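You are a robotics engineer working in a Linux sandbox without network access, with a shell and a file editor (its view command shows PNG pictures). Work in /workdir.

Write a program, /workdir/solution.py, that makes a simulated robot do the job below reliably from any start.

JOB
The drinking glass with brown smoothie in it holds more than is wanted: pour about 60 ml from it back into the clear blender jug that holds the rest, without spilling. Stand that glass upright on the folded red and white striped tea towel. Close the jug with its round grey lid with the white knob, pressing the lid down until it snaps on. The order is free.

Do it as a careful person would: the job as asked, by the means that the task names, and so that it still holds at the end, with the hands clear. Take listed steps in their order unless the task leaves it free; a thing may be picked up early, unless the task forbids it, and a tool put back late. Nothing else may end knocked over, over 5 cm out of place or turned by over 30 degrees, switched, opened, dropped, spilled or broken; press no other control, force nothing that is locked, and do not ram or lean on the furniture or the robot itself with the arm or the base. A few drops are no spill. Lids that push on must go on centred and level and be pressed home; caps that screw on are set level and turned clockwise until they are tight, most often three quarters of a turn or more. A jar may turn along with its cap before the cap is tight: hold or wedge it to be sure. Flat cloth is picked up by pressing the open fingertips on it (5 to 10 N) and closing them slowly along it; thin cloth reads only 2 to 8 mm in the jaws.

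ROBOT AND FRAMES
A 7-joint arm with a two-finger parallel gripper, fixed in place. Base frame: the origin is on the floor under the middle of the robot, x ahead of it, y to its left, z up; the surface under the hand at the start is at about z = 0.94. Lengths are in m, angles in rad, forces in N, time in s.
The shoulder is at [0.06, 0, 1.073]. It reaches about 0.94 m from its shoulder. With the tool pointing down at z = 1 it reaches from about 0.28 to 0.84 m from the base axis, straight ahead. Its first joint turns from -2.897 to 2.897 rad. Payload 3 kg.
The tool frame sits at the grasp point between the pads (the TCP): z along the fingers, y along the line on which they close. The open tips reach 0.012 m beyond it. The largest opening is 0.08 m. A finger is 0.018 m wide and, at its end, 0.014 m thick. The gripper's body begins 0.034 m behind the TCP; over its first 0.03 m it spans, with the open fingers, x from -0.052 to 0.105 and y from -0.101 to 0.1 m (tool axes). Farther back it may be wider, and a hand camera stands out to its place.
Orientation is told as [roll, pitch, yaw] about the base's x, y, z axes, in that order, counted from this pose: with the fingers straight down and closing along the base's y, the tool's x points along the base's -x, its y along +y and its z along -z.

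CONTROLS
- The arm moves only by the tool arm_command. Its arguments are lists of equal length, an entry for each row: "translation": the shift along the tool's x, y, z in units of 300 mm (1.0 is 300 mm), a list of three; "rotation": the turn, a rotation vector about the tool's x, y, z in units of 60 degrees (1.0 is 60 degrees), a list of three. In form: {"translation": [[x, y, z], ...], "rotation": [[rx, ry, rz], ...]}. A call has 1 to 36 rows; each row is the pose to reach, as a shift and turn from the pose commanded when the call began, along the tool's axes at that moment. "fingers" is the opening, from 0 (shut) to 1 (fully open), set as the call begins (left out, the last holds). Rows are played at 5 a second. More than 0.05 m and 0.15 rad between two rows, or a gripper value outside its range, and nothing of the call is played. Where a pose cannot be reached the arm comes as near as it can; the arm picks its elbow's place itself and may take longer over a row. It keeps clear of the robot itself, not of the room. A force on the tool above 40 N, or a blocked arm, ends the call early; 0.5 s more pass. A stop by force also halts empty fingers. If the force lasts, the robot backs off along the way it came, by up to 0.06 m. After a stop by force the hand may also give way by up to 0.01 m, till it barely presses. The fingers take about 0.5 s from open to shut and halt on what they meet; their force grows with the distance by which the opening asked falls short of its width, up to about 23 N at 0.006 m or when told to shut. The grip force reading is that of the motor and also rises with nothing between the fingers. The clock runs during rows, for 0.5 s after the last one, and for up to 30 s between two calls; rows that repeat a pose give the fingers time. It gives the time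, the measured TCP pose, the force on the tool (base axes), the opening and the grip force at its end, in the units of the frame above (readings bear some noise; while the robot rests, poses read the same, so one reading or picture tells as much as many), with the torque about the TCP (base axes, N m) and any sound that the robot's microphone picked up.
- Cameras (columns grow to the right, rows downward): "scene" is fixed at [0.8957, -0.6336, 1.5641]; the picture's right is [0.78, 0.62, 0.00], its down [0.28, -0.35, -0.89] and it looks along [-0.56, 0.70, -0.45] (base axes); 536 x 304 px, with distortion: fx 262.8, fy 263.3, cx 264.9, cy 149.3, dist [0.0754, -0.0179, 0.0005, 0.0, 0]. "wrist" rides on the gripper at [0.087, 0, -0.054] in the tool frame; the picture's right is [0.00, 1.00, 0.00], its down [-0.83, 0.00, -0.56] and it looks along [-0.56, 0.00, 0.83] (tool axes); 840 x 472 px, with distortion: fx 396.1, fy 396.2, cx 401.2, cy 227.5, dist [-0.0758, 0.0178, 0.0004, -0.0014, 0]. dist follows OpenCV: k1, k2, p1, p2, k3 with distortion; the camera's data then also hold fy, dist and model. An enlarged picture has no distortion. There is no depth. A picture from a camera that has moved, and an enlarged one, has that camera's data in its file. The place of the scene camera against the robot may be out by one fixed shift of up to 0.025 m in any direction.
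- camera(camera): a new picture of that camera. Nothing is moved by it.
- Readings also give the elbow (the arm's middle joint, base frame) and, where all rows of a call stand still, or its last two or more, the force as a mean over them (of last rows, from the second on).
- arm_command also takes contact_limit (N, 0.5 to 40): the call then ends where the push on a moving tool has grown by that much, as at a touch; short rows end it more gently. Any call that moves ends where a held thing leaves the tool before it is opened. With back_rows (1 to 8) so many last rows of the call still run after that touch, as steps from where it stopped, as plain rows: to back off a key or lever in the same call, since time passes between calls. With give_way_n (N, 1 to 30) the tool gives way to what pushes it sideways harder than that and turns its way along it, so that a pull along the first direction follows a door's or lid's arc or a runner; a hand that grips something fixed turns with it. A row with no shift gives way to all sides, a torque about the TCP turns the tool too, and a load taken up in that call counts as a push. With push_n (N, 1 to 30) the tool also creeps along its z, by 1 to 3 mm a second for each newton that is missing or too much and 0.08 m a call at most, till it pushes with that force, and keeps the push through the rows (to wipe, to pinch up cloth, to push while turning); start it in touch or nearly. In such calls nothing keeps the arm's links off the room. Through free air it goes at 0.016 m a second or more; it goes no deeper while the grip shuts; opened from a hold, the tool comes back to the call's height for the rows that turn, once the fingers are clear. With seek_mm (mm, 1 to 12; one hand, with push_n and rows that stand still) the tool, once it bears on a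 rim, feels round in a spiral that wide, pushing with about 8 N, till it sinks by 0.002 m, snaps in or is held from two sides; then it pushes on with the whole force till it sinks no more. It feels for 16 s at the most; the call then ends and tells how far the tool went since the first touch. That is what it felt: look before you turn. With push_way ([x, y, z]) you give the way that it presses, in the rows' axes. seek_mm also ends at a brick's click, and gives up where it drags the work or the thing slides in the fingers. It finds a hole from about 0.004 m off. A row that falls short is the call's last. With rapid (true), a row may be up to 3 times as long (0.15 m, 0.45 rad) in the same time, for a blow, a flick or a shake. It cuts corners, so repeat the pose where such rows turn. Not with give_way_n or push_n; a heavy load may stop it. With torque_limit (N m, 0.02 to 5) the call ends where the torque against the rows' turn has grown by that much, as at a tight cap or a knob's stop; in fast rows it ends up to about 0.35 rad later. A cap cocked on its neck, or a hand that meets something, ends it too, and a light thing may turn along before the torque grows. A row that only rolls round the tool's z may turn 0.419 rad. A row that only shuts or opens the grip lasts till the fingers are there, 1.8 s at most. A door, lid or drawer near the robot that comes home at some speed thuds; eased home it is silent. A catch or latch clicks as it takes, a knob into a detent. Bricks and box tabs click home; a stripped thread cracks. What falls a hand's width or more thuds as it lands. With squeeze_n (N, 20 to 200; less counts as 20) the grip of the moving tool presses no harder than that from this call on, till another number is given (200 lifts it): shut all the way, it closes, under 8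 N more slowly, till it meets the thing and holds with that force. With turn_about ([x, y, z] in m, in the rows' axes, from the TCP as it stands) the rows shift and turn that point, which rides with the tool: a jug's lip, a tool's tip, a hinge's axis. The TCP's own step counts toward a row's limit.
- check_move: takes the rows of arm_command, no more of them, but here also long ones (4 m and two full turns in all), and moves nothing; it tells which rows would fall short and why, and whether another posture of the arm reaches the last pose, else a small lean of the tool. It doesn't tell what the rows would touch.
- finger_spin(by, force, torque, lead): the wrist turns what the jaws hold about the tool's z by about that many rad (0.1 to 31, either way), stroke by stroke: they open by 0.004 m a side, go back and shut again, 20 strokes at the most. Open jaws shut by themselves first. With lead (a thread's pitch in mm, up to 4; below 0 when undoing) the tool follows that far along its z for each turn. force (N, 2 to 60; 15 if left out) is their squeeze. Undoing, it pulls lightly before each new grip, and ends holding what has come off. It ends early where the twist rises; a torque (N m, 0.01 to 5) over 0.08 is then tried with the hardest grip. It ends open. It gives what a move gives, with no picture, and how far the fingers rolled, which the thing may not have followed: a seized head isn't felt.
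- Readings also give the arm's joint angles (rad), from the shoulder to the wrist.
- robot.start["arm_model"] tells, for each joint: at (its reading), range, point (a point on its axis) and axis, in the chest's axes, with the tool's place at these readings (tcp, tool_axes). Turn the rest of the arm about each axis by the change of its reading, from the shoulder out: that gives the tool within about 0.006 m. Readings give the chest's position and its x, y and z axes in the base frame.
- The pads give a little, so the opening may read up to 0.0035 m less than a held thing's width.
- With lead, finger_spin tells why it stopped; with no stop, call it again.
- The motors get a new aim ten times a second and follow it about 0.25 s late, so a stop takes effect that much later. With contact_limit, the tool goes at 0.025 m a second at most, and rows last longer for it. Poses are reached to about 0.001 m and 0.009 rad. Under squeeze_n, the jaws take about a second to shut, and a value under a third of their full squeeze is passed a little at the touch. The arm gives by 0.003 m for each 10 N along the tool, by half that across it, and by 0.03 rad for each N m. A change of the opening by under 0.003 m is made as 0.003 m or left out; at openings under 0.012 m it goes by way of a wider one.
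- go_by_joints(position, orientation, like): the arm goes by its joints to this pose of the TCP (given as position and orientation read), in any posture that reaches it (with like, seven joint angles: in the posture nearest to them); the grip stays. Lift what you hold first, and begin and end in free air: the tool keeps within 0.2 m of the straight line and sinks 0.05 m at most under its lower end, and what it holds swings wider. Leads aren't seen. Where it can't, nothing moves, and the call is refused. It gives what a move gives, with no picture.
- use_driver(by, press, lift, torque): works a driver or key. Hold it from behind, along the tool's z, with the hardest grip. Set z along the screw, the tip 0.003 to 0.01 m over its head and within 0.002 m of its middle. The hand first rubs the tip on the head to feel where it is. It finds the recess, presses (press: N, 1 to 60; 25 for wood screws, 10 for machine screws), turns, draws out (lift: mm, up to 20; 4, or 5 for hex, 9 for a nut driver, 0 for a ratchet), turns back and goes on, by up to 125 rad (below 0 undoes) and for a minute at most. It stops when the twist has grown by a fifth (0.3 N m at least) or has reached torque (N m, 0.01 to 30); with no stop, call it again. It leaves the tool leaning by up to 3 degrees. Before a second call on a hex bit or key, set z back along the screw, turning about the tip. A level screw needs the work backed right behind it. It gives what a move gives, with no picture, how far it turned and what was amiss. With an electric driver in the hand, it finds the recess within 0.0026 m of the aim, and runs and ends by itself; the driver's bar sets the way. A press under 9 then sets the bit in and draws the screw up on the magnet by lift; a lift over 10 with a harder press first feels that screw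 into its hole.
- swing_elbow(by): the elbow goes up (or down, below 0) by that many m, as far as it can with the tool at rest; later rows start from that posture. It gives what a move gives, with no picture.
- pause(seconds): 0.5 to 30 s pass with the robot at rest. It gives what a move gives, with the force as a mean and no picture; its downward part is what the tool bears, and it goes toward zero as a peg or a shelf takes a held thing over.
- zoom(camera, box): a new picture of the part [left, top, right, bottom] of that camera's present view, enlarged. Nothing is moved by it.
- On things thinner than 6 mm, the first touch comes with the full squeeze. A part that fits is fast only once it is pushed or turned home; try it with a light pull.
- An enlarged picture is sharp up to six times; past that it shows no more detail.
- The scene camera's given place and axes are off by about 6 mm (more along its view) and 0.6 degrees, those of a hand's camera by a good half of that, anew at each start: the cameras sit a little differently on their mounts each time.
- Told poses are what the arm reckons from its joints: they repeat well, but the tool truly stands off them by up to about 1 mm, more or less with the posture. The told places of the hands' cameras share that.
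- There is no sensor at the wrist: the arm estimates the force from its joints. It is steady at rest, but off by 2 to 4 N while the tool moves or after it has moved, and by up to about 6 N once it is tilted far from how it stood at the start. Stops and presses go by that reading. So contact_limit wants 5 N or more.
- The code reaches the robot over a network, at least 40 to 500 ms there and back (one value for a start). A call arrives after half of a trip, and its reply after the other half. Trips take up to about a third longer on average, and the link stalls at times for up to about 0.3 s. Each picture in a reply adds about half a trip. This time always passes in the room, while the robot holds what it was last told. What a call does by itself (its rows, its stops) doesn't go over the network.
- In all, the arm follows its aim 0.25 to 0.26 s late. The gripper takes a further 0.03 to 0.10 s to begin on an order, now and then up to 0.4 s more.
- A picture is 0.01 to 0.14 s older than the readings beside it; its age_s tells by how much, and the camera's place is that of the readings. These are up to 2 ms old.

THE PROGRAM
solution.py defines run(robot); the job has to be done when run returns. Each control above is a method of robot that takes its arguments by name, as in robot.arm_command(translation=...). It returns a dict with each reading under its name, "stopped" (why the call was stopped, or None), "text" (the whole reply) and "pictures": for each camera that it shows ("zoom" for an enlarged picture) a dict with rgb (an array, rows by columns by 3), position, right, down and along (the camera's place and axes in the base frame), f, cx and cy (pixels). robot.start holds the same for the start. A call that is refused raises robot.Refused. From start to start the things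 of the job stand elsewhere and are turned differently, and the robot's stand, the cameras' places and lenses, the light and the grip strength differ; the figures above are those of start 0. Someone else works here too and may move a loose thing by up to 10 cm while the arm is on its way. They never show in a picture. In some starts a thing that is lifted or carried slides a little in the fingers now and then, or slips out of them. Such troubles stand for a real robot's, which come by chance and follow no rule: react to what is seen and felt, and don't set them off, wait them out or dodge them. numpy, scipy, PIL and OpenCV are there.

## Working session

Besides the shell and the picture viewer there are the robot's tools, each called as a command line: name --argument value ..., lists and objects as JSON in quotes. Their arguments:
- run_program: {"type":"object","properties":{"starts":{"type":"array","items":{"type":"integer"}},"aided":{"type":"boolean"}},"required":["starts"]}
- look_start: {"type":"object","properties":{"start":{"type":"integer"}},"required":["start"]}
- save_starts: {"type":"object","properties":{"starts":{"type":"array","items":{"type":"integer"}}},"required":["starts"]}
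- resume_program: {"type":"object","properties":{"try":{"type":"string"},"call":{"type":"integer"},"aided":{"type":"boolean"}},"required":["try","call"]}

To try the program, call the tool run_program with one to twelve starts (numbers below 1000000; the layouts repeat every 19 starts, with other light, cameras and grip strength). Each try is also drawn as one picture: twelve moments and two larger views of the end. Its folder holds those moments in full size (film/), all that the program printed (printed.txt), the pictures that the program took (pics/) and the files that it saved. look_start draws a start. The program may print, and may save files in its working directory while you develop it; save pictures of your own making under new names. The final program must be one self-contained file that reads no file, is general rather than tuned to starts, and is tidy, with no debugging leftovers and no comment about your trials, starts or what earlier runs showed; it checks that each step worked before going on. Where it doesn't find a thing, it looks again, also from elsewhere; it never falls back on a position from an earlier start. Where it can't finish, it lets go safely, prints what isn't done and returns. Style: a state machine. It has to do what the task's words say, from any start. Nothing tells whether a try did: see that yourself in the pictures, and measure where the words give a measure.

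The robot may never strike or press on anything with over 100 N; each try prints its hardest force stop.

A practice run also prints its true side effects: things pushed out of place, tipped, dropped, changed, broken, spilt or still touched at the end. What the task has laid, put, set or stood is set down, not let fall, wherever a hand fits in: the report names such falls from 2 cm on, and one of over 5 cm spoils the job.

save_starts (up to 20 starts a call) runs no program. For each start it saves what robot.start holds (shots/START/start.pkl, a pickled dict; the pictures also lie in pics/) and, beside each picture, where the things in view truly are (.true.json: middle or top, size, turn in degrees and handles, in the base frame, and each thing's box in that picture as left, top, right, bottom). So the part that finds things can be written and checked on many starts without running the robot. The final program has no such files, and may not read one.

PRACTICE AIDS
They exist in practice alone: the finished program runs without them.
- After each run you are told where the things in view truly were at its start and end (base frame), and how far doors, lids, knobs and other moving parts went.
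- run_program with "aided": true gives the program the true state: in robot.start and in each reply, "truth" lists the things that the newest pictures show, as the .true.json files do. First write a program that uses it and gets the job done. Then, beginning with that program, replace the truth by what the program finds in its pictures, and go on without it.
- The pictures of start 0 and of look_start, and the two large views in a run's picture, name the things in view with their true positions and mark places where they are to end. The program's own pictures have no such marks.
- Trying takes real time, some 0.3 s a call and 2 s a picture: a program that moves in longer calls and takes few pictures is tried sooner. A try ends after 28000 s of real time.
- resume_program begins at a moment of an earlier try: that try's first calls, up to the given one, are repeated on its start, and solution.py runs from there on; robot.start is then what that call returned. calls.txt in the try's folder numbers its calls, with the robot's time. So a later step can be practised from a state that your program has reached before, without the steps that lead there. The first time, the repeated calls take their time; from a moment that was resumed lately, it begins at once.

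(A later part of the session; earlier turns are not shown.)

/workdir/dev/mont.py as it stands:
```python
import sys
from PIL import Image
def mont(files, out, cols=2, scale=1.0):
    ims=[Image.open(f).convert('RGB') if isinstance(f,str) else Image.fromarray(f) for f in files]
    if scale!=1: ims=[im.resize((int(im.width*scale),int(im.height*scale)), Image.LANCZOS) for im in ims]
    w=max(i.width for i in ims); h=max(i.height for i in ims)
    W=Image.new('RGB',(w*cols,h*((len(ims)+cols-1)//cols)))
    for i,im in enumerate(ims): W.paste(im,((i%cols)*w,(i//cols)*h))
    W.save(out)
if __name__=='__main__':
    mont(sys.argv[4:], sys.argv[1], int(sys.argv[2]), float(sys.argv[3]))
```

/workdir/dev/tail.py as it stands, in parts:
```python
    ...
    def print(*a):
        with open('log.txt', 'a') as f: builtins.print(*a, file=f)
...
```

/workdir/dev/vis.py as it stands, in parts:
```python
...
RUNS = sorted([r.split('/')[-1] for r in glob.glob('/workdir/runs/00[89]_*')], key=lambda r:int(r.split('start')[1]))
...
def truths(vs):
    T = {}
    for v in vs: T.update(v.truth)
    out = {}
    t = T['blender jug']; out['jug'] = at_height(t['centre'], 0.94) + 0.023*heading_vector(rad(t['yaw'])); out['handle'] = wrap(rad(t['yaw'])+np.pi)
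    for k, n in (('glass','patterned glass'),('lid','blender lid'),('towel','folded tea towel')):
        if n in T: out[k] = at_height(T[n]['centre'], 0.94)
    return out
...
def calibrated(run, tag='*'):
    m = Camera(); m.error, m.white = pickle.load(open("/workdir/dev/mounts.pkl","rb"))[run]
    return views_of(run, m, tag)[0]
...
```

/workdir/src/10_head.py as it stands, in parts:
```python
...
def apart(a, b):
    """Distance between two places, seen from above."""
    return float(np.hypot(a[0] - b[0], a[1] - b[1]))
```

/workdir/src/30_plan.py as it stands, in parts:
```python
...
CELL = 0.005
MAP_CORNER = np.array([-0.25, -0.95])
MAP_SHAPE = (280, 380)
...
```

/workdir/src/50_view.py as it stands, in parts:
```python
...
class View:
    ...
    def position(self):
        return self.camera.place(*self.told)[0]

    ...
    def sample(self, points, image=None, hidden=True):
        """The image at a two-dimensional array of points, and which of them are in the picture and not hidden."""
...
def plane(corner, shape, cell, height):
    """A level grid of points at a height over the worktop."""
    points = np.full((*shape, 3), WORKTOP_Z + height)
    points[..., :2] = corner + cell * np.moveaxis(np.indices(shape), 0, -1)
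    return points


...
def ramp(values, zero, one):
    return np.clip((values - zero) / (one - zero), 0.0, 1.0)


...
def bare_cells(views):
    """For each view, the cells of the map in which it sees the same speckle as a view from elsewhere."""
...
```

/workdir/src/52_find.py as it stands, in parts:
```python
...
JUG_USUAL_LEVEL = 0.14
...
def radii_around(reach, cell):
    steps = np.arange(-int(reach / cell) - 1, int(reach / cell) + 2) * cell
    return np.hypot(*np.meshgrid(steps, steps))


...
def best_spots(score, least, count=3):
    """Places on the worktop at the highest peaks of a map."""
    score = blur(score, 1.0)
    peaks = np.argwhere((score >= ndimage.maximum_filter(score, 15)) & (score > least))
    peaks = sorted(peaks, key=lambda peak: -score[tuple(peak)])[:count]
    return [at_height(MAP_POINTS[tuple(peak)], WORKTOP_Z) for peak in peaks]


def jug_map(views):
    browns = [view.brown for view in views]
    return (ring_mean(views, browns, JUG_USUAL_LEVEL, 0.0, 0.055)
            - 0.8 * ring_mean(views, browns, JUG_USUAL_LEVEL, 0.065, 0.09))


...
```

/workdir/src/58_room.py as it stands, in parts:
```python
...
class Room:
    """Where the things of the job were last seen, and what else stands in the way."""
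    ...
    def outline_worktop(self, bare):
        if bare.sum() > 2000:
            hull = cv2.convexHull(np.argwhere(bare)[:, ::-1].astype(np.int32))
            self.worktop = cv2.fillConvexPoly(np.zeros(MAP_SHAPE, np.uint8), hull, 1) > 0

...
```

```bash
cd /workdir; cat src/54_held.py src/58_room.py src/60_job.py
```

```text
# ---------------------------------------------------------------- the glass in the hand

BEAD_RING = 0.0405
BEAD_RADIUS = 0.0013
BORE_AT_RIM = 0.0392
BORE_TAPER = 0.0903
GLASS_DEPTH = GLASS_HEIGHT - BEAD_RADIUS - GLASS_FLOOR


def unit(vectors):
    return vectors / np.linalg.norm(vectors, axis=-1, keepdims=True)


def glass_axes(grip):
    """Forward, left and up of the glass in the tool frame.

    A grip is [x, y, z, pitch, roll]: the middle of the rim in the tool frame, the dip of the
    hand at which the glass is upright, and its lean to the side.
    """
    sp, cp, sr, cr = np.sin(grip[..., 3]), np.cos(grip[..., 3]), np.sin(grip[..., 4]), np.cos(grip[..., 4])
    return matrices(sp, cp * sr, cp * cr, 0, -cr, sr, cp, -sp * sr, -sp * cr)


def on_glass(grip, forward, left, up):
    """Points of the glass, counted from the middle of its rim, in the tool frame."""
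    points = np.stack(np.broadcast_arrays(forward, left, up), -1)
    return grip[..., None, :3] + points @ np.swapaxes(glass_axes(grip), -1, -2)


def volume_below(tilt, surface):
    """Millilitres in the tilted glass under a surface that lies so high over the middle of the rim."""
    depth = (np.arange(400) + 0.5) / 400 * GLASS_DEPTH
    bore = BORE_AT_RIM - BORE_TAPER * depth
    chord = np.clip((surface + depth * np.cos(tilt)) / (bore * max(np.sin(tilt), 0.002)), -1, 1)
    areas = bore ** 2 * (np.pi / 2 + np.arcsin(chord) + chord * np.sqrt(1 - chord ** 2))
    return 1e6 * areas.mean() * GLASS_DEPTH


def brimming_tilt(volume):
    """The tilt at which that many millilitres just reach the lip."""
    return brentq(lambda tilt: volume_below(tilt, -BORE_AT_RIM * np.sin(tilt)) - max(volume, 0.5), 0.0, rad(100))


def rim_line(view, grip, angles):
    """Points on the middle line of the rim, and the ways across it as the camera sees it."""
    points = view.tcp + on_glass(grip, BEAD_RING * np.cos(angles), BEAD_RING * np.sin(angles), 0.0) @ view.tool.T
    along = (on_glass(grip, -np.sin(angles), np.cos(angles), 0.0) - grip[..., None, :3]) @ view.tool.T
    return points, unit(np.cross(points - view.position, along))


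def shore_line(view, grip, surface, angles):
    """Points where the smoothie's surface meets the wall, the ways outward, and which are seen through the mouth."""
    middle, axes = view.tcp + view.tool @ grip[:3], view.tool @ glass_axes(grip)

    def at(angles):
        out = np.column_stack([np.cos(angles), np.sin(angles)]) @ axes[:, :2].T
        wall = -axes[:, 2] - BORE_TAPER * out
        depth = (surface - BORE_AT_RIM * out[:, 2]) / wall[:, 2]
        return middle + BORE_AT_RIM * out + depth[:, None] * wall, depth

    points, depth = at(angles)
    sights = points - view.position
    mouth = view.position + sights * ((middle - view.position) @ axes[:, 2] / (sights @ axes[:, 2]))[:, None]
    seen = (np.linalg.norm(mouth - middle, axis=1) < BEAD_RING - 0.0035) & (depth > 0.004) & (depth < GLASS_DEPTH)
    return points, unit(np.cross(sights, at(angles + 0.01)[0] - points)), seen


def slopes(view, image, points, ways, span, step):
    """Offsets along the ways from the points, and how the image changes there."""
    offsets = np.arange(-round(span / step), round(span / step) + 1) * step
    strip, seen = view.sample(points[:, None] + offsets[:, None] * ways[:, None], image, hidden=False)
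    return offsets, 4 * ndimage.gaussian_filter1d(strip, 1.5, axis=1, order=1), seen


def strongest(offsets, response):
    rows, best = np.arange(len(response)), response[:, 1:-1].argmax(1) + 1
    fine = np.clip(peak_offset(*(response[rows, best + k] for k in (-1, 0, 1))), -1, 1)
    return offsets[best] + fine * (offsets[1] - offsets[0]), response[rows, best]


def fit_rim(view, grey, grip):
    """The grip that lays the rim's bead on its dark band, and the share of the band that fits."""
    angles = np.linspace(-np.pi, np.pi, 140, endpoint=False)
    near = ramp(np.cos(angles), 0.3, -0.1)
    for span in (0.003, 0.002, 0.001, 0.0005, 0.0005):
        points, ways = rim_line(view, grip, angles)
        offsets, slope, seen = slopes(view, grey, points, ways, span + 1.5 * BEAD_RADIUS, BEAD_RADIUS / 16)
        rise = np.arcsinh(slope / 0.1) * seen
        inner = ramp(np.cos(angles), -0.5, -0.8)[:, None]
        found, strength = strongest(offsets[24:-24], rise[:, 40:-8] - 0.3 * inner * rise[:, 8:-40])
        weight = ramp(strength, 0.2, 1.2) * np.maximum(near, 0.6 * (span <= 0.001))
        marks = points + found[:, None] * ways

        def misses(grip):
            return ((rim_line(view, grip, angles)[0] - marks) * ways).sum(1)

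        grip = least_squares(lambda grip: misses(grip) * weight / (span / 5), grip, loss="cauchy",
                             x_scale=[0.001] * 3 + [0.02] * 2).x
    return grip, float(np.average((np.abs(misses(grip)) < 0.0002) * weight, weights=near))


def see_grip(view, expected):
    """How the glass sits in the hand, or None where its rim is not seen near the grip expected."""
    grey = blur(view.grey, 0.7)
    shifts = np.array(list(itertools.product(np.arange(-8, 9), (-1, 0, 1), np.arange(-5, 6)))) * 0.002
    middles = on_glass(expected, *shifts.T)
    grips = np.vstack([np.column_stack([middles, np.tile(expected[3:] + [pitch, 0], (len(middles), 1))])
                       for pitch in rad(np.arange(-15, 16, 3))])
    points, ways = rim_line(view, grips, rad(np.linspace(80, 280, 24)))
    inside, band, outside = (view.sample(points + side * 2 * BEAD_RADIUS * ways, grey)[0] for side in (-1, 0, 1))
    contrast = np.tanh(np.minimum(inside, outside) - band).mean(1)
    fits = [fit_rim(view, grey, grip) for grip in (expected, *grips[np.argsort(-contrast)[:2]])]
    grip, share = max(fits, key=lambda fit: fit[1])
    return grip if share > 0.45 else None


def see_volume(view, grip):
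    """Millilitres in the held glass, from where the smoothie meets its wall, or None."""
    angles = np.linspace(-np.pi, np.pi, 180, endpoint=False)
    tones = np.dstack([blur(view.grey, 0.7), view.warmth, blur(view.brown, 3.0)])

    def shore(grip, surface, span):
        points, ways, seen = shore_line(view, grip, surface, angles)
        offsets, slope, _ = slopes(view, tones, points, ways, span, 0.0002)
        brown = view.sample((points - 0.003 * ways)[:, None], tones[..., 2], hidden=False)[0]
        found, strength = strongest(offsets, np.hypot(slope[..., 0], slope[..., 1]))
        return points + found[:, None] * ways, ways, ramp(strength, 0.05, 0.3) * brown[:, 0] * seen, seen

    def fitting(surface):
        _, _, weight, seen = shore(grip, surface, 0.0008)
        return weight.sum() / max(seen.sum(), 30)

    values = np.r_[max(np.arange(-0.104, -0.01, 0.001), key=fitting), 0.0, 0.0]
    for span in (0.002, 0.001, 0.0008):
        marks, ways, weight, seen = shore(grip + np.r_[0, 0, 0, values[1:]], values[0], span)

        def misses(values):
            return ((shore_line(view, grip + np.r_[0, 0, 0, values[1:]], values[0], angles)[0] - marks) * ways).sum(1)

        values = least_squares(lambda values: np.r_[misses(values) * weight / 0.0002, values[1:] / 0.01],
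                               values, loss="soft_l1", x_scale=[0.001, 0.01, 0.01]).x
    share = (weight * (np.abs(misses(values)) < 0.0003)).sum() / max(seen.sum(), 30)
    tilt = np.arccos((view.tool @ glass_axes(grip + np.r_[0, 0, 0, values[1:]]))[2, 2])
    return volume_below(tilt, values[0]) if share > 0.4 else None


def hide_glass(view, grip, volume):
    """Marks what the held glass's smoothie and the near part of its rim cover."""
    tilt = np.arccos((view.tool @ glass_axes(grip))[2, 2])
    surface = brentq(lambda height: volume_below(tilt, height) - max(volume, 1.0), -0.2, 0.1)
    angles = np.linspace(-np.pi, np.pi, 60)
    points, _, seen = shore_line(view, grip, surface, angles)
    foot = view.tcp + on_glass(grip, 0.03 * np.cos(angles), 0.03 * np.sin(angles), -GLASS_DEPTH) @ view.tool.T
    view.hide(np.vstack([points[seen], foot]))
    band = rim_line(view, grip, rad(np.linspace(80, 280, 21)))[0]
    for ends in zip(band, band[1:]):
        view.hide(np.array(ends), 20)
# ---------------------------------------------------------------- what is known of the room

def square_cells(middle, turn, side):
    local = (MAP_POINTS - middle[:2]) @ about_z(turn)[:2, :2]
    return np.abs(local).max(-1) <= side / 2


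class Room:
    """Where the things of the job were last seen, and what else stands in the way."""

    def __init__(self):
        self.jug = self.glass = self.lid = self.towel = self.handle = None
        self.jug_level, self.towel_turn = JUG_USUAL_LEVEL, 0.0
        self.glass_foot = self.lid_foot = 0.0
        self.worktop = np.ones(MAP_SHAPE, bool)
        self.clutter = []

    def outline_worktop(self, bare):
        if bare.sum() > 2000:
            hull = cv2.convexHull(np.argwhere(bare)[:, ::-1].astype(np.int32))
            self.worktop = cv2.fillConvexPoly(np.zeros(MAP_SHAPE, np.uint8), hull, 1) > 0

    def map_clutter(self, views, bare):
        """Everything on the worktop but the things of the job, and what may stand beyond it."""
        known = disc_cells(SHOULDER, 0.3) | (disc_cells(SHOULDER, 0.45) & ~self.worktop)
        for place, radius in ((self.jug, 0.1), (self.glass, 0.07), (self.lid, 0.085)):
            if place is not None:
                known |= disc_cells(place, radius)
        if self.towel is not None:
            known |= square_cells(self.towel, self.towel_turn, TOWEL_SIDE + 0.06)
        self.clutter = [Obstacle(ndimage.binary_opening(taken_cells(views, bare, lower) & ~known, iterations=2),
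                                 upper, 0.025, weight=0.4)
                        for lower, upper in zip(CLUTTER_HEIGHTS, CLUTTER_HEIGHTS[1:])]
        spare = np.zeros(MAP_SHAPE, bool)
        for place in best_spots(rim_map(views) * self.worktop * ~known, 0.15, 6):
            spare |= disc_cells(place, GLASS_RIM_RADIUS)
        beyond = ~ndimage.binary_dilation(self.worktop, iterations=20) & ~disc_cells(SHOULDER, 0.5)
        self.clutter += [Obstacle(spare, GLASS_HEIGHT, 0.025), Obstacle(beyond, 1.0, 0.05, weight=0.05),
                         Obstacle(disc_cells(SHOULDER, 0.14), 0.3, 0.04, hand_only=True)]

    def jug_obstacle(self):
        if self.handle is None:
            return Obstacle(disc_cells(self.jug, JUG_HANDLE_REACH), JUG_HEIGHT, 0.02, weight=0.5)
        cells = disc_cells(self.jug, JUG_RADIUS + 0.004)
        for reach in np.linspace(0.02 - JUG_SPOUT_REACH, JUG_HANDLE_REACH - 0.016, 12):
            cells |= disc_cells(self.jug + reach * heading_vector(self.handle), 0.02)
        return Obstacle(cells, JUG_HEIGHT, 0.03)

    def obstacles(self, *leave_out):
        """The obstacles by name, apart from those left out."""
        named = {}
        if self.jug is not None:
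            named["jug"] = [self.jug_obstacle()]
        if self.glass is not None:
            named["glass"] = [Obstacle(disc_cells(self.glass, GLASS_RIM_RADIUS), self.glass_foot + GLASS_HEIGHT, 0.025)]
        if self.lid is not None:
            named["lid"] = [Obstacle(disc_cells(self.lid, LID_RADIUS), self.lid_foot + LID_DISC_HEIGHT, 0.012),
                            Obstacle(disc_cells(self.lid, KNOB_RADIUS), self.lid_foot + LID_HEIGHT, 0.015)]
        if self.towel is not None:
            named["towel"] = [Obstacle(square_cells(self.towel, self.towel_turn, TOWEL_SIDE), TOWEL_HEIGHT, 0.008, 0.3)]
        aimed_at = [obstacle for name in leave_out for obstacle in named.pop(name, [])]
        return self.clutter + sum(named.values(), []), aimed_at

    def towel_margin(self, place):
        """How far inside the towel's edge a place lies."""
        return TOWEL_SIDE / 2 - np.abs((place - self.towel) @ about_z(self.towel_turn))[:2].max()
# ---------------------------------------------------------------- the job

TRAVEL_Z = WORKTOP_Z + JUG_HEIGHT + 0.09
SEARCH_REACH = 0.14
SIDE_HEADINGS = rad(np.r_[10:50:5, 50:151:10])
TOP_HEADINGS = rad(np.arange(80, 281, 20))
GLASS_DIP = rad(14)
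GLASS_GRASP_HEIGHT = 0.046
GLASS_GRASP_AHEAD = 0.009
KNOB_GRASP_HEIGHT = 0.0375
POUR_CLEARANCE = 0.02
POUR_LEAD = 0.02
POUR_TOLERANCE_ML = 2.5
LID_BALLS = np.array([[0.05 * np.cos(a), 0.05 * np.sin(a), 0.02, 0.02] for a in rad(np.arange(0, 360, 45))])


def raised(pose, z=TRAVEL_Z):
    return hand_pose(at_height(pose, max(pose[2], z)), *pose[3:])


def around(place, reach=SEARCH_REACH):
    return disc_cells(place, reach)


class Job:
    """The state machine. Each state is a method that does one step, checks it and names the next state."""

    def __init__(self, robot):
        self.robot, self.arm, self.camera, self.room = robot, Arm(robot), Camera(), Room()
        self.grip = None
        self.full_ml = self.left_ml = None
        self.pour_lag = rad(2.0)

    # ------------------------------------------------------------ looking and travelling

    def view(self, reply):
        return View(reply["pictures"]["wrist"], self.camera, self.arm.position, self.arm.axes, self.arm.gap)

    def look(self):
        return self.view(self.robot.camera(camera="wrist"))

    def held_balls(self):
        if self.grip is None:
            return NOTHING_HELD
        return np.column_stack([on_glass(self.grip, 0.0, 0.0, np.array([-0.025, -0.055, -0.082])), [0.045, 0.038, 0.034]])

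    def travel(self, plans, extra=0.0, aim=(), aimed_legs=0, held=None, pace=BRISK):
        """Picks the best of the plans (lists of poses), goes to its first pose and tells which it was."""
        obstacles, aimed_at = self.room.obstacles(*aim)
        for _ in range(2):
            here, routes = self.arm.pose, []
            for goal, *rest in plans:
                reach, angle, z, heading, dip = to_polar(raised(goal))
                inner = from_polar([np.clip(reach, 0.4, 0.6), angle, z, max(heading, rad(55)), dip])
                routes += [[here, goal, goal, *rest], [here, raised(goal), goal, *rest],
                           [raised(here), raised(goal), goal, *rest], [raised(here, here[2] + 0.08), inner, goal, *rest]]
            index, cost = self.arm.choose(routes, obstacles, np.repeat(np.broadcast_to(extra, len(plans)), 4),
                                          held=self.held_balls() if held is None else held,
                                          aimed_at=aimed_at, last_legs=aimed_legs)
            print('   route', index, round(cost, 2), None if index is None else np.degrees(to_polar(routes[index][2])[3]).round())
            if cost < 0.8 * COLLISION:
                self.arm.move(*routes[index][:3], pace=pace)
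                return index // 4
            self.arm.raise_elbow()
        raise Trouble("no clear way was found")

    def look_down(self, place, height, distance=0.31):
        """A picture of a point over the worktop, from as nearly straight above as the arm gets."""
        choices = list(itertools.product(rad(np.arange(35, 171, 15)), (90, 80, 70, 60)))
        self.travel([[camera_pose(place + height * UP, azimuth(place) + heading, rad(slope), distance)]
                     for heading, slope in choices], [(90 - slope) / 7 for _, slope in choices])
        return self.look()

    # ------------------------------------------------------------ survey

    def survey(self):
        arm, room = self.arm, self.room
        arm.raise_elbow()
        side = 1 if azimuth(arm.pose) > 0 else -1
        views = []
        for angle in side * rad([42, 0, -42]):
            arm.move(from_polar([0.34, angle, WORKTOP_Z + 0.5, np.pi, rad(80)]))
            views.append(self.look())
        for angle in rad([-56, -28, 0, 28])[::side]:
            eye = at_height(SHOULDER + 0.68 * heading_vector(angle), WORKTOP_Z + 0.48)
            arm.move(camera_pose(eye, angle + rad(60), rad(85), 0.0))
            views.append(self.look())
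        for _ in range(2):
            calibrate(views, self.camera)
        bare = bare_cells(views)
        room.outline_worktop(bare.any(0))
        area = ndimage.binary_dilation(room.worktop, iterations=6)

        def in_survey(finder, score, least):
            for spot in best_spots(score * area, least):
                for view in sorted(views, key=lambda view: apart(view.position, spot))[:4]:
                    found = finder(view, around(spot, 0.03))
                    if found is not None:
                        return found
            return None

        room.glass = in_survey(find_glass, glass_map(views), 0.03)
        room.lid = in_survey(find_lid, lid_map(views), 0.3)
        room.towel, room.towel_turn = in_survey(find_towel, towel_map(views), 0.25) or (None, 0.0)
        for spot in best_spots(jug_map(views) * area, 0.25):
            room.jug = spot
            if self.see_jug():
                break
        else:
            room.jug = None
        room.map_clutter(views, bare)
        print('   found', room.glass, room.lid, room.towel, room.jug, room.jug_level, room.handle, self.camera.error)
        if any(place is None for place in (room.glass, room.lid, room.towel, room.jug)):
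            raise Trouble("not all things were found")
        return self.take_glass

    def see_jug(self):
        room = self.room
        for _ in range(3):
            view = self.look_down(room.jug, JUG_USUAL_LEVEL)
            found = find_jug(view, around(room.jug))
            if found is None:
                return False
            moved = apart(found[0], room.jug)
            room.jug, room.jug_level = found
            room.handle = find_handle(view, room.jug)
            if moved < 0.03:
                break
        return True

    # ------------------------------------------------------------ the glass

    def take_glass(self):
        arm, room = self.arm, self.room

        def approach(heading):
            stops = ((0.16, 0.18), (0.075, 0.09), (0.04, GLASS_GRASP_HEIGHT), (GLASS_GRASP_AHEAD, GLASS_GRASP_HEIGHT),
                     (GLASS_GRASP_AHEAD, 0.2))
            return [hand_pose(room.glass - behind * heading_vector(heading) + (room.glass_foot + height) * UP,
                              heading, GLASS_DIP) for behind, height in stops]

        def see_glass():
            place = find_glass(self.look(), around(room.glass), room.glass_foot)
            if place is None:
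                raise Trouble("the glass is not where it was")
            moved, room.glass = apart(place, room.glass), place
            print('   glass', place, round(moved, 4))
            return moved

        for _ in range(4):
            headings = azimuth(room.glass) + SIDE_HEADINGS
            heading = headings[self.travel([approach(heading) for heading in headings], aim=["glass"], aimed_legs=4)]
            if see_glass() > 0.012:
                continue
            arm.move(approach(heading)[1], pace=CAREFUL)
            if see_glass() <= 0.012:
                break
            arm.move(raised(arm.pose, WORKTOP_Z + room.glass_foot + 0.18), pace=CAREFUL)
        else:
            raise Trouble("the glass does not stay in one place")
        *_, before, grasp, lifted = approach(heading)
        arm.move(before, pace=CAREFUL)
        arm.settle(before)
        arm.move(grasp, pace=SLOW)
        arm.stay(1.2, fingers=0.0)
        rim = room.glass + (room.glass_foot + GLASS_HEIGHT - BEAD_RADIUS) * UP
        self.grip = np.r_[(rim - grasp[:3]) @ tool_axes(*grasp[3:]), GLASS_DIP, 0.0]
        self.check_grip()
        room.glass = None
        arm.move(lifted, pace=CAREFUL)
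        self.check_grip()
        return self.pour

    def check_grip(self):
        """Reads anew how the glass sits in the hand, and gives the picture."""
        view = self.look()
        grip = see_grip(view, self.grip) if 0.06 < self.arm.gap < 0.0785 else None
        if grip is None:
            raise Trouble("the glass is not in the hand")
        print('   grip', (grip[:3] * 1000).round(1), np.degrees(grip[3:]).round(1), self.arm.gap)
        self.grip = grip
        return view

    def pour_pose(self, heading, tilt, back=0.0):
        """The glass tilted with its lip over the jug's mouth and its foot clear of the jug's rim."""
        height = JUG_HEIGHT + POUR_CLEARANCE + GLASS_HEIGHT * max(np.cos(tilt + BORE_TAPER), 0.0)
        lip = self.room.jug + height * UP - (POUR_LEAD + back) * heading_vector(heading)
        return pose_with(on_glass(self.grip, np.array([GLASS_RIM_RADIUS]), 0.0, 0.0)[0], lip, heading, self.grip[3] + tilt)

    def tip(self, heading, tilt, pace, back=0.0):
        now = self.arm.pose[4] - self.grip[3]
        steps = int(abs(tilt - now) / rad(8)) + 2
        self.arm.move(*(self.pour_pose(heading, angle, back) for angle in np.linspace(now, tilt, steps)[1:]), pace=pace)

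    def read_volume(self):
        self.arm.stay(0.8, trust=0.6)
        volume = see_volume(self.check_grip(), self.grip)
        if volume is None:
            raise Trouble("the level in the glass cannot be read")
        print('   volume', round(volume, 1))
        return volume

    def pour(self):
        room = self.room
        headings = azimuth(room.jug) + SIDE_HEADINGS
        heading = headings[self.travel([[self.pour_pose(heading, tilt) for tilt in rad([0, 30, 60, 88])]
                                        for heading in headings], aim=["jug"], aimed_legs=3, pace=CAREFUL)]
        self.left_ml = self.read_volume()
        self.full_ml = self.full_ml or self.left_ml
        target = self.full_ml - WANTED_ML
        for attempt in range(6):
            excess = self.left_ml - target
            if excess < POUR_TOLERANCE_ML:
                return self.stand_glass
            self.tip(heading, min(rad(45), brimming_tilt(self.left_ml) - rad(15)), CAREFUL, back=0.02)
            view = self.check_grip()
            hide_glass(view, self.grip, self.left_ml)
            place = glimpse_jug(view, around(room.jug), room.jug_level)
            print('   jug seen', None if place is None else (place - room.jug).round(4))
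            aim = target + 0.15 * excess * (excess > 20)
            tilt = brimming_tilt(aim) + self.pour_lag
            self.tip(heading, brimming_tilt(self.left_ml) - rad(3), CAREFUL)
            self.tip(heading, tilt, (0.004, rad(0.8)))
            self.arm.stay(2.5, trust=0.6)
            reached = np.arccos((self.arm.axes @ glass_axes(self.grip))[2, 2])
            self.tip(heading, 0.0, CAREFUL)
            self.left_ml = self.read_volume()
            self.pour_lag = reached - brimming_tilt(self.left_ml)
            print('   tilt', np.degrees([tilt, reached, self.pour_lag]).round(2), 'poured', round(self.full_ml - self.left_ml, 1))
        return self.stand_glass

    def stand_glass(self):
        arm, room = self.arm, self.room

        def over(heading, height, back=0.0):
            foot = on_glass(self.grip, np.zeros(1), 0.0, BEAD_RADIUS - GLASS_HEIGHT)[0]
            place = room.towel + (TOWEL_HEIGHT + height) * UP - back * heading_vector(heading)
            return pose_with(foot, place, heading, self.grip[3])

        headings = azimuth(room.towel) + SIDE_HEADINGS
        stops = ((0.14, 0.12), (0.06, 0.07), (0.01, 0.0), (0.0, 0.0), (0.0, 0.04), (0.045, 0.07), (0.14, 0.12))
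        heading = headings[self.travel([[over(heading, *stop) for stop in stops] for heading in headings],
                                       aim=["towel"], aimed_legs=6, pace=CAREFUL)]
        for stop in stops[1:3]:
            self.check_grip()
            self.robot.camera(camera="scene")
            arm.move(over(heading, *stop), pace=CAREFUL)
        self.check_grip()
        self.robot.camera(camera="scene")
        touched = arm.touch(over(heading, -0.008), 6.0)
        print('   touch', touched, (arm.position[2] - over(heading, 0)[2]).round(4), arm.force)
        arm.stay(1.0, fingers=1.0)
        here = arm.pose
        room.glass, room.glass_foot, self.grip = room.towel.copy(), TOWEL_HEIGHT, None

        def behind(back, height):
            return hand_pose(here[:3] - back * heading_vector(heading) + height * UP, *here[3:])

        arm.move(behind(0.04, 0.0), pace=SLOW)
        arm.move(behind(0.07, 0.045), behind(0.12, 0.14), pace=CAREFUL)
        print('   standing', find_glass(self.look(), around(room.glass), TOWEL_HEIGHT), room.towel)
        return self.take_lid

    # ------------------------------------------------------------ the lid

    def take_lid(self):
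        arm, room = self.arm, self.room
        if not self.see_jug():
            raise Trouble("the jug is not where it was")
        print('   jug', room.jug, room.jug_level, room.handle)

        def approach(heading):
            return [hand_pose(room.lid + (room.lid_foot + height) * UP + ahead * heading_vector(heading), heading, rad(90))
                    for height, ahead in ((0.22, 0.03), (0.1, 0.0), (KNOB_GRASP_HEIGHT, 0.0))]

        def see_lid():
            place = find_lid(self.look(), around(room.lid), room.lid_foot)
            if place is None:
                raise Trouble("the lid is not where it was")
            moved, room.lid = apart(place, room.lid), place
            print('   lid', place, round(moved, 4))
            return moved

        for _ in range(4):
            headings = azimuth(room.lid) + TOP_HEADINGS
            heading = headings[self.travel([approach(heading) for heading in headings], aim=["lid"], aimed_legs=1)]
            if see_lid() > 0.015:
                continue
            arm.move(approach(heading)[1], pace=CAREFUL)
            if see_lid() <= 0.015:
                break
        else:
            raise Trouble("the lid does not stay in one place")
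        _, above, grasp = approach(heading)
        arm.move(raised(grasp, grasp[2] + 0.015), pace=CAREFUL)
        arm.move(grasp, pace=SLOW)
        arm.settle(grasp)
        arm.stay(1.2, fingers=0.0)
        self.look()
        room.lid = None
        arm.move(above, pace=CAREFUL)
        self.look()
        print('   gap', arm.gap)
        return self.close_jug

    def close_jug(self):
        arm, room = self.arm, self.room
        home = JUG_HEIGHT - LID_PLUG + KNOB_GRASP_HEIGHT

        def over(heading, height, back=0.0, left=0.0):
            shift = left * heading_vector(heading + np.pi / 2) - back * heading_vector(heading)
            return hand_pose(room.jug + (home + height) * UP + shift, heading, rad(90))

        headings = azimuth(room.jug) + TOP_HEADINGS
        stops = ((0.06, 0.03, 0.13), (0.06, 0.03, -0.13), (0.03, 0, 0), (0.0, 0, 0))
        heading = headings[self.travel([[over(heading, *stop) for stop in stops] for heading in headings],
                                       aim=["jug"], aimed_legs=2, held=LID_BALLS)]
        self.look()
        for stop in stops[1:3]:
            arm.move(over(heading, *stop))
            self.look()
        arm.move(over(heading, 0.014), pace=SLOW)
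        arm.settle(over(heading, 0.014))
        unloaded = arm.force
        touched = arm.touch(over(heading, -0.006), 6.0)
        print('   touch', touched, (arm.position - over(heading, 0)[:3]).round(4), arm.force, arm.reading.get("heard"))
        for push in (15, 22, 30):
            if "snap" in arm.reading["text"]:
                break
            arm.stay(2.0, push_n=push)
            print('   push', (arm.position - over(heading, 0)[:3]).round(4), arm.force, arm.reading.get("heard"))
        for _ in range(4):
            load = arm.force[2] - unloaded[2]
            if load < 3.0:
                break
            arm.aim = arm.position
            arm.play([raised(arm.pose, arm.position[2] + 0.00035 * load)] * 3, trust=1.0)
            print('   unload', (arm.position - over(heading, 0)[:3]).round(4), arm.force)
        arm.stay(1.0, fingers=1.0)
        arm.move(over(heading, 0.03), pace=SLOW)
        arm.move(over(heading, 0.09))
        print('   lid on', find_lid(self.look(), around(room.jug), JUG_HEIGHT - LID_PLUG), room.jug)
        return None

    def run(self):
        state = self.survey
        while state:
            print(state.__name__, self.arm.reading["t"])
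            self.robot.tag = state.__name__
            try:
                state = state()
            except Trouble as trouble:
                print("Trouble:", trouble)
                return


def run(robot):
    Job(robot).run()
```

```bash
cd /workdir; cat dev/build.sh dev/log.py dev/tail.py dev/lp.py dev/vis.py dev/t12.py dev/cal.py; ls runs
```

```text
cd /workdir; python3 - "$@" <<'PY'
import glob, sys
parts=[open(f).read().strip('\n') for f in sorted(glob.glob('src/*.py'))]
if 'final' not in sys.argv: parts+=[open('dev/log.py').read(), open('dev/tail.py').read()]
open('solution.py','w').write('\n\n\n'.join(parts)+'\n')
PY
python3 -m pyflakes solution.py 2>/dev/null || python3 -c "import ast;ast.parse(open('solution.py').read())"
import pickle as _pickle
class Logged:
    """development wrapper: saves pictures with truth, prints readings"""
    def __init__(s, robot):
        s._r = robot; s.start = robot.start; s.Refused = robot.Refused; s.n = 0; s.last = robot.start; s.tag = 'start'
        s.save(robot.start)
    def save(s, rep):
        d = {k: v for k, v in rep.items() if k != 'pictures'}
        d['pictures'] = {}
        for c, p in rep['pictures'].items():
            p = dict(p); p['png'] = cv2.imencode('.png', p.pop('rgb'))[1]; d['pictures'][c] = p
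        d['reading'] = {k: v for k, v in s.last.items() if k not in ('pictures', 'text')}
        _pickle.dump(d, open(f'{s.n:03d}_{s.tag}.pkl', 'wb')); s.n += 1
    def __getattr__(s, name):
        f = getattr(s._r, name)
        def call(**kw):
            rep = f(**kw)
            if 'position' in rep:
                s.last = rep
                s.log(f"{name} n={len(kw.get('translation', []))} { {k: v for k, v in kw.items() if k not in ('translation', 'rotation')} } t={rep['t']} p={rep['position']} F={rep['force']} gap={rep['finger_gap']} q={rep['joint angles']} {rep['stopped'] or ''} {rep.get('heard', '')}" + ''.join(' | ' + l for l in rep['text'].split('\n') if 'reach' in l))
            elif name == 'check_move' and 'every row' not in rep['text']: s.log('check_move ' + rep['text'])
            if rep.get('pictures'): s.save(rep); s.log(f'picture {s.n-1} {s.tag}')
            if 'truth' in rep: s.truth = rep['truth']
            return rep
        return call
    def log(s, text):
        with open('trace.txt', 'a') as f: f.write(text + '\n')

_run = run
def run(robot):
    np.set_printoptions(suppress=True, precision=4, linewidth=200)
    import builtins
    global print
    def print(*a):
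        with open('log.txt', 'a') as f: builtins.print(*a, file=f)
    robot = Logged(robot)
    def audit():
        p = robot.start['pictures']['scene']
        t = next((t for t in robot.start.get('truth', []) if t['name'] == 'blender jug'), None)
        if t is None: return
        l = (np.array(t['centre']) + 0.015 * UP - p['position']); z = l @ p['along']
        u, v = p['cx'] + p['f'] * (l @ p['right']) / z, p['cy'] + p['f'] * (l @ p['down']) / z
        robot.tag = 'audit'; robot.zoom(camera='scene', box=[int(u - 50), int(v - 28), int(u + 50), int(v + 28)])
    audit()
    _run(robot)
    audit()
import pickle, glob, sys, cv2, numpy as np
sys.path.insert(0,'/workdir/dev')
from mont import mont
def load(path):
    d = pickle.load(open(path,'rb'))
    for c,p in d['pictures'].items():
        if 'png' in p: p['rgb'] = cv2.imdecode(p.pop('png'), cv2.IMREAD_UNCHANGED)
    return d
def pic(d):
    p = d['pictures']; return p.get('wrist') or p.get('zoom') or p.get('scene')
def files(run, tag='*'): return sorted(glob.glob(f'/workdir/runs/{run}/[0-9][0-9][0-9]_{tag}.pkl'))
if __name__=='__main__':
    fs = files(sys.argv[1]); idx = [int(i) for i in sys.argv[4:]] or range(len(fs))
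    mont([pic(load(fs[i]))['rgb'] for i in idx], '/workdir/pics/a.png', int(sys.argv[2]), float(sys.argv[3]))
import sys, glob, time
sys.path.insert(0,'/workdir/dev')
from lp import *
for _f in sorted(glob.glob('/workdir/src/[1-5]*.py')): exec(compile(open(_f).read(), _f, 'exec'))
RUNS = sorted([r.split('/')[-1] for r in glob.glob('/workdir/runs/00[89]_*')], key=lambda r:int(r.split('start')[1]))
def view_of(d, mount):
    r = d['reading']
    tool = Rotation.from_euler('xyz', r['orientation']).as_matrix() @ TOOL_DOWN
    v = View(pic(d), mount, np.array(r['position'], float), tool, r['finger_gap']); v.truth = {t['name']: t for t in d.get('truth', [])}
    return v
def views_of(run, mount=None, tag='*'):
    mount = mount or Camera(); vs = []
    for f in files(run, tag):
        if 'wrist' not in pickle.load(open(f,'rb'))['pictures']: continue
        v = view_of(load(f), mount); v.tag = f.split('/')[-1][4:-4]; v.file = f; vs.append(v)
    return vs, mount
def truths(vs):
    T = {}
    for v in vs: T.update(v.truth)
    out = {}
    t = T['blender jug']; out['jug'] = at_height(t['centre'], 0.94) + 0.023*heading_vector(rad(t['yaw'])); out['handle'] = wrap(rad(t['yaw'])+np.pi)
    for k, n in (('glass','patterned glass'),('lid','blender lid'),('towel','folded tea towel')):
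        if n in T: out[k] = at_height(T[n]['centre'], 0.94)
    return out
def u8(a): return np.clip(a,0,255).astype(np.uint8)
def calibrated(run, tag='*'):
    m = Camera(); m.error, m.white = pickle.load(open("/workdir/dev/mounts.pkl","rb"))[run]
    return views_of(run, m, tag)[0]
def crop(v, p, half, size):
    u = v.pixels(np.array(p)); return u8(cv2.resize(cv2.getRectSubPix(v.rgb, (2*half,2*half), tuple(map(float,u))), (size,size), interpolation=cv2.INTER_CUBIC))
from vis import *
run=sys.argv[1]
vs=[v for v in calibrated(run) if v.tag=='survey'][:7]; T=truths(vs)
bare=bare_cells(vs); room=Room(); room.outline_worktop(bare.any(0)); area=ndimage.binary_dilation(room.worktop,iterations=6)
P=plane(MAP_CORNER,MAP_SHAPE,CELL,0); acc=0; w=0
for v in vs:
    c,ok=v.sample(P); ww=ok*((v.position[2]-0.94)/np.linalg.norm(P-v.position,axis=-1))**8; acc=acc+c*ww[...,None]; w=w+ww
o=u8(acc/(w[...,None]+1e-9)); H=np.zeros(MAP_SHAPE)
for lo,h in zip(CLUTTER_HEIGHTS,CLUTTER_HEIGHTS[1:]): H[taken_cells(vs,bare,lo)]=h
def jet(m): return cv2.applyColorMap(u8(m*255),cv2.COLORMAP_JET)[...,::-1].copy()
col=jet(H/0.19); col[H==0]=o[H==0]
ims=[o,col,jet(jug_map(vs)*area),jet(glass_map(vs)*area*3),jet(rim_map(vs)*area*2),jet(lid_map(vs)*area)]
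mont([np.ascontiguousarray(i[::-1,::-1]) for i in ims],'/workdir/pics/a.png',3,1.5)
print(T, best_spots(jug_map(vs)*area,0.25))
from vis import *
import os
M = pickle.load(open('/workdir/dev/mounts.pkl','rb')) if os.path.exists('/workdir/dev/mounts.pkl') else {}
for run in (sys.argv[1:] or RUNS):
    vs, m = views_of(run); vs=[v for v in vs if v.tag in ('survey',)][:7]
    for n in range(2): calibrate(vs, m)
    M[run]=(m.error, m.white)
pickle.dump(M, open('/workdir/dev/mounts.pkl','wb'))
002_start5
003_start2
004_start17
005_start17
006_start17
007_start0
007_start1
007_start9
008_start19
008_start20
008_start21
008_start22
008_start23
008_start24
008_start25
008_start26
008_start27
008_start28
009_start29
009_start30
009_start31
009_start32
009_start33
009_start34
009_start35
009_start36
009_start37
010_start38
```

View /workdir/start0/pics/000_scene.png

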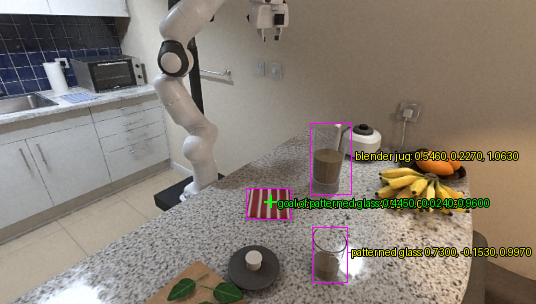

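```bash
cd /workdir; python3 dev/lp.py 010_start38 3 0.55; cat runs/010_start38/log.txt; ls runs/010_start38
```

```text
survey 0.0
   route None inf None
   route None inf None
Trouble: no clear way was found
000_start.pkl
001_audit.pkl
002_survey.pkl
003_survey.pkl
004_survey.pkl
005_survey.pkl
006_survey.pkl
007_survey.pkl
008_survey.pkl
009_audit.pkl
calls.txt
film
film.png
log.txt
pics
printed.txt
solution.py
trace.txt
```

View /workdir/pics/a.png

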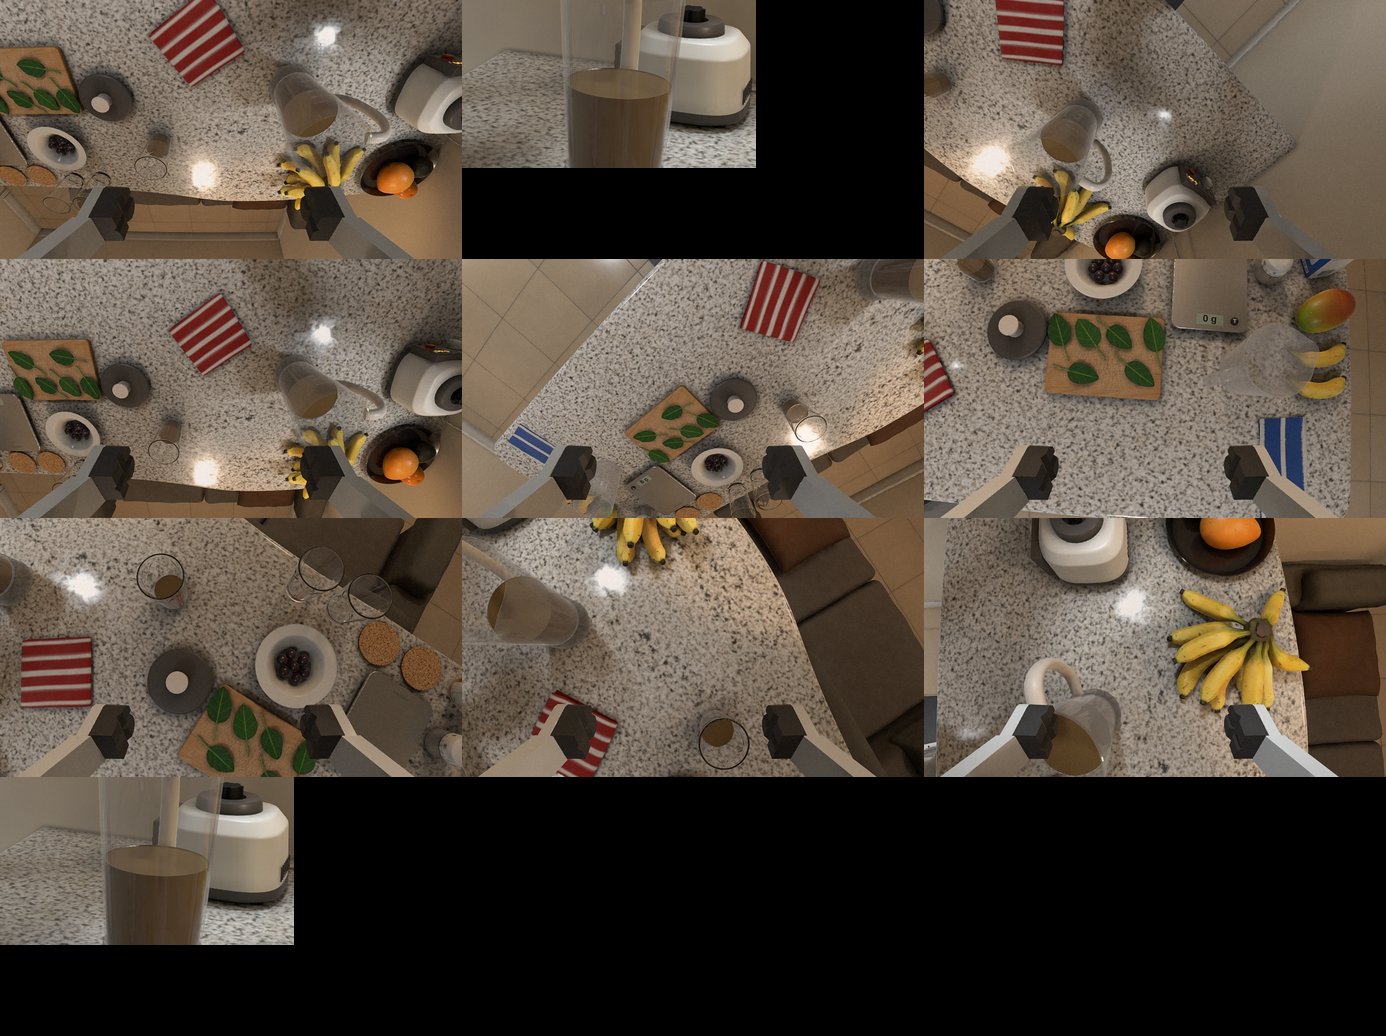

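```bash
cd /workdir; cat > dev/t13.py <<'EOF'
from vis import *
def jug_map2(views, bare):
    discs=[]; seens=[]
    points = plane(MAP_CORNER, MAP_SHAPE, CELL, JUG_USUAL_LEVEL)
    k=(radii_around(0.05,CELL)<=0.05).astype(np.float32); k/=k.sum()
    worst=np.ones(MAP_SHAPE); n=np.zeros(MAP_SHAPE)
    for v in views:
        b,s=v.sample(points,v.brown)
        s=s&(np.linalg.norm(points-v.position,axis=-1)<2.0*(v.position[2]-points[...,2]))
        sh=cv2.filter2D(s.astype(np.float32),-1,k); m=cv2.filter2D(b*s,-1,k)/np.maximum(sh,1e-3)
        ok=sh>0.5; worst=np.where(ok,np.minimum(worst,m),worst); n+=ok
    r=radii_around(0.14,CELL); ring=((r>0.09)&(r<0.14)).astype(np.float32); ring/=ring.sum()
    around=cv2.filter2D(bare.astype(np.float32),-1,ring); under=cv2.filter2D(bare.astype(np.float32),-1,k)
    return worst*(n>=2), around, under
runs=sys.argv[1:] or RUNS
for run in runs:
    vs=[v for v in calibrated(run) if v.tag=='survey'][:7]; T=truths(calibrated(run))
    bare=bare_cells(vs).any(0); room=Room(); room.outline_worktop(bare)
    w,a,u=jug_map2(vs,bare); j=jug_map(vs)
    s=j*ramp(a,0.15,0.4)*room.worktop*ramp(w,0.05,0.3)
    out=[]
    for p in best_spots(s,0.03,4):
        i=tuple(np.rint((p[:2]-MAP_CORNER)/CELL).astype(int)); out.append(f"d={apart(p,T['jug']):.3f} s={s[i]:.2f} j={j[i]:.2f} w={w[i]:.2f} a={a[i]:.2f} u={u[i]:.2f}")
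    print(run,len(vs),' | '.join(out[:3]))
EOF
python3 dev/cal.py 010_start38; python3 dev/t13.py 010_start38; python3 dev/t13.py
```

```text
010_start38 7 d=0.001 s=0.46 j=0.46 w=0.52 a=0.94 u=0.26 | d=0.405 s=0.44 j=0.51 w=0.74 a=0.37 u=0.83 | d=0.548 s=0.36 j=0.36 w=0.74 a=0.41 u=0.99
008_start19 3 d=0.010 s=0.47 j=0.47 w=0.57 a=0.67 u=0.06 | d=0.573 s=0.47 j=0.47 w=0.67 a=0.65 u=0.68 | d=0.658 s=0.43 j=0.43 w=0.44 a=0.61 u=0.57
008_start20 3 d=0.012 s=0.68 j=0.68 w=0.60 a=0.50 u=0.00 | d=0.634 s=0.48 j=0.48 w=0.90 a=0.61 u=0.94 | d=0.673 s=0.47 j=0.47 w=0.63 a=0.65 u=0.79
008_start21 3 d=0.621 s=0.46 j=0.46 w=0.61 a=0.65 u=0.70 | d=0.797 s=0.45 j=0.46 w=0.68 a=0.40 u=0.00 | d=0.025 s=0.43 j=0.43 w=0.37 a=0.60 u=0.00
008_start22 3 d=0.387 s=0.48 j=0.48 w=0.88 a=0.78 u=1.00 | d=0.447 s=0.46 j=0.46 w=0.83 a=0.61 u=0.12 | d=0.016 s=0.46 j=0.46 w=0.53 a=0.74 u=0.09
008_start23 3 d=0.017 s=0.53 j=0.53 w=0.32 a=0.61 u=0.00 | d=0.844 s=0.46 j=0.46 w=0.68 a=0.51 u=0.04 | d=0.637 s=0.47 j=0.47 w=0.62 a=0.65 u=0.80
008_start24 3 d=0.720 s=0.48 j=0.48 w=0.66 a=0.43 u=0.71 | d=0.659 s=0.46 j=0.46 w=0.84 a=0.66 u=1.00 | d=0.810 s=0.44 j=0.44 w=0.46 a=0.57 u=0.52
008_start25 3 d=0.671 s=0.46 j=0.46 w=0.63 a=0.65 u=0.70 | d=0.516 s=0.44 j=0.44 w=0.81 a=0.63 u=1.00 | d=0.755 s=0.42 j=0.42 w=0.41 a=0.58 u=0.56
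008_start26 3 d=0.002 s=0.59 j=0.59 w=0.65 a=0.58 u=0.08 | d=0.715 s=0.48 j=0.48 w=0.66 a=0.66 u=0.70 | d=0.570 s=0.46 j=0.46 w=0.85 a=0.66 u=1.00
008_start27 3 d=0.003 s=0.70 j=0.70 w=0.70 a=0.58 u=0.15 | d=0.749 s=0.46 j=0.46 w=0.67 a=0.64 u=0.66 | d=0.833 s=0.42 j=0.42 w=0.41 a=0.58 u=0.56
008_start28 3 d=0.005 s=0.63 j=0.63 w=0.65 a=0.75 u=0.29 | d=0.406 s=0.34 j=0.34 w=0.65 a=0.63 u=0.17 | d=0.303 s=0.11 j=0.16 w=0.30 a=0.32 u=0.01
009_start29 3 d=0.007 s=0.52 j=0.52 w=0.62 a=0.53 u=0.03 | d=0.435 s=0.50 j=0.50 w=0.87 a=0.48 u=0.44 | d=0.563 s=0.48 j=0.48 w=0.67 a=0.50 u=0.83
009_start30 3 d=0.637 s=0.48 j=0.48 w=0.64 a=0.64 u=0.79 | d=0.562 s=0.48 j=0.48 w=0.90 a=0.42 u=0.96 | d=0.838 s=0.44 j=0.44 w=0.72 a=0.44 u=0.01
009_start31 3 d=0.011 s=0.47 j=0.47 w=0.55 a=0.74 u=0.01 | d=0.562 s=0.47 j=0.47 w=0.64 a=0.65 u=0.70 | d=0.420 s=0.46 j=0.46 w=0.86 a=0.45 u=1.00
009_start32 3 d=0.011 s=0.78 j=0.78 w=0.75 a=0.42 u=0.00 | d=0.551 s=0.47 j=0.47 w=0.66 a=0.58 u=0.66 | d=0.786 s=0.44 j=0.50 w=0.76 a=0.37 u=0.02
009_start33 3 d=0.007 s=0.72 j=0.72 w=0.52 a=0.44 u=0.00 | d=0.644 s=0.47 j=0.47 w=0.67 a=0.65 u=0.75 | d=0.613 s=0.41 j=0.41 w=0.84 a=0.62 u=0.95
009_start34 3 d=0.005 s=0.58 j=0.58 w=0.65 a=0.67 u=0.13 | d=0.531 s=0.48 j=0.48 w=0.87 a=0.65 u=1.00 | d=0.462 s=0.46 j=0.46 w=0.85 a=0.65 u=0.64
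009_start35 3 d=0.862 s=0.49 j=0.49 w=0.74 a=0.40 u=0.03 | d=0.587 s=0.47 j=0.47 w=0.88 a=0.65 u=0.89 | d=0.661 s=0.47 j=0.47 w=0.64 a=0.66 u=0.79
009_start36 3 d=0.007 s=0.80 j=0.80 w=0.70 a=0.44 u=0.00 | d=0.620 s=0.47 j=0.47 w=0.63 a=0.67 u=0.76 | d=0.601 s=0.42 j=0.42 w=0.86 a=0.49 u=1.00
009_start37 3 d=0.674 s=0.48 j=0.48 w=0.64 a=0.64 u=0.78 | d=0.015 s=0.43 j=0.43 w=0.37 a=0.56 u=0.00 | d=0.485 s=0.40 j=0.40 w=0.82 a=0.71 u=1.00
```

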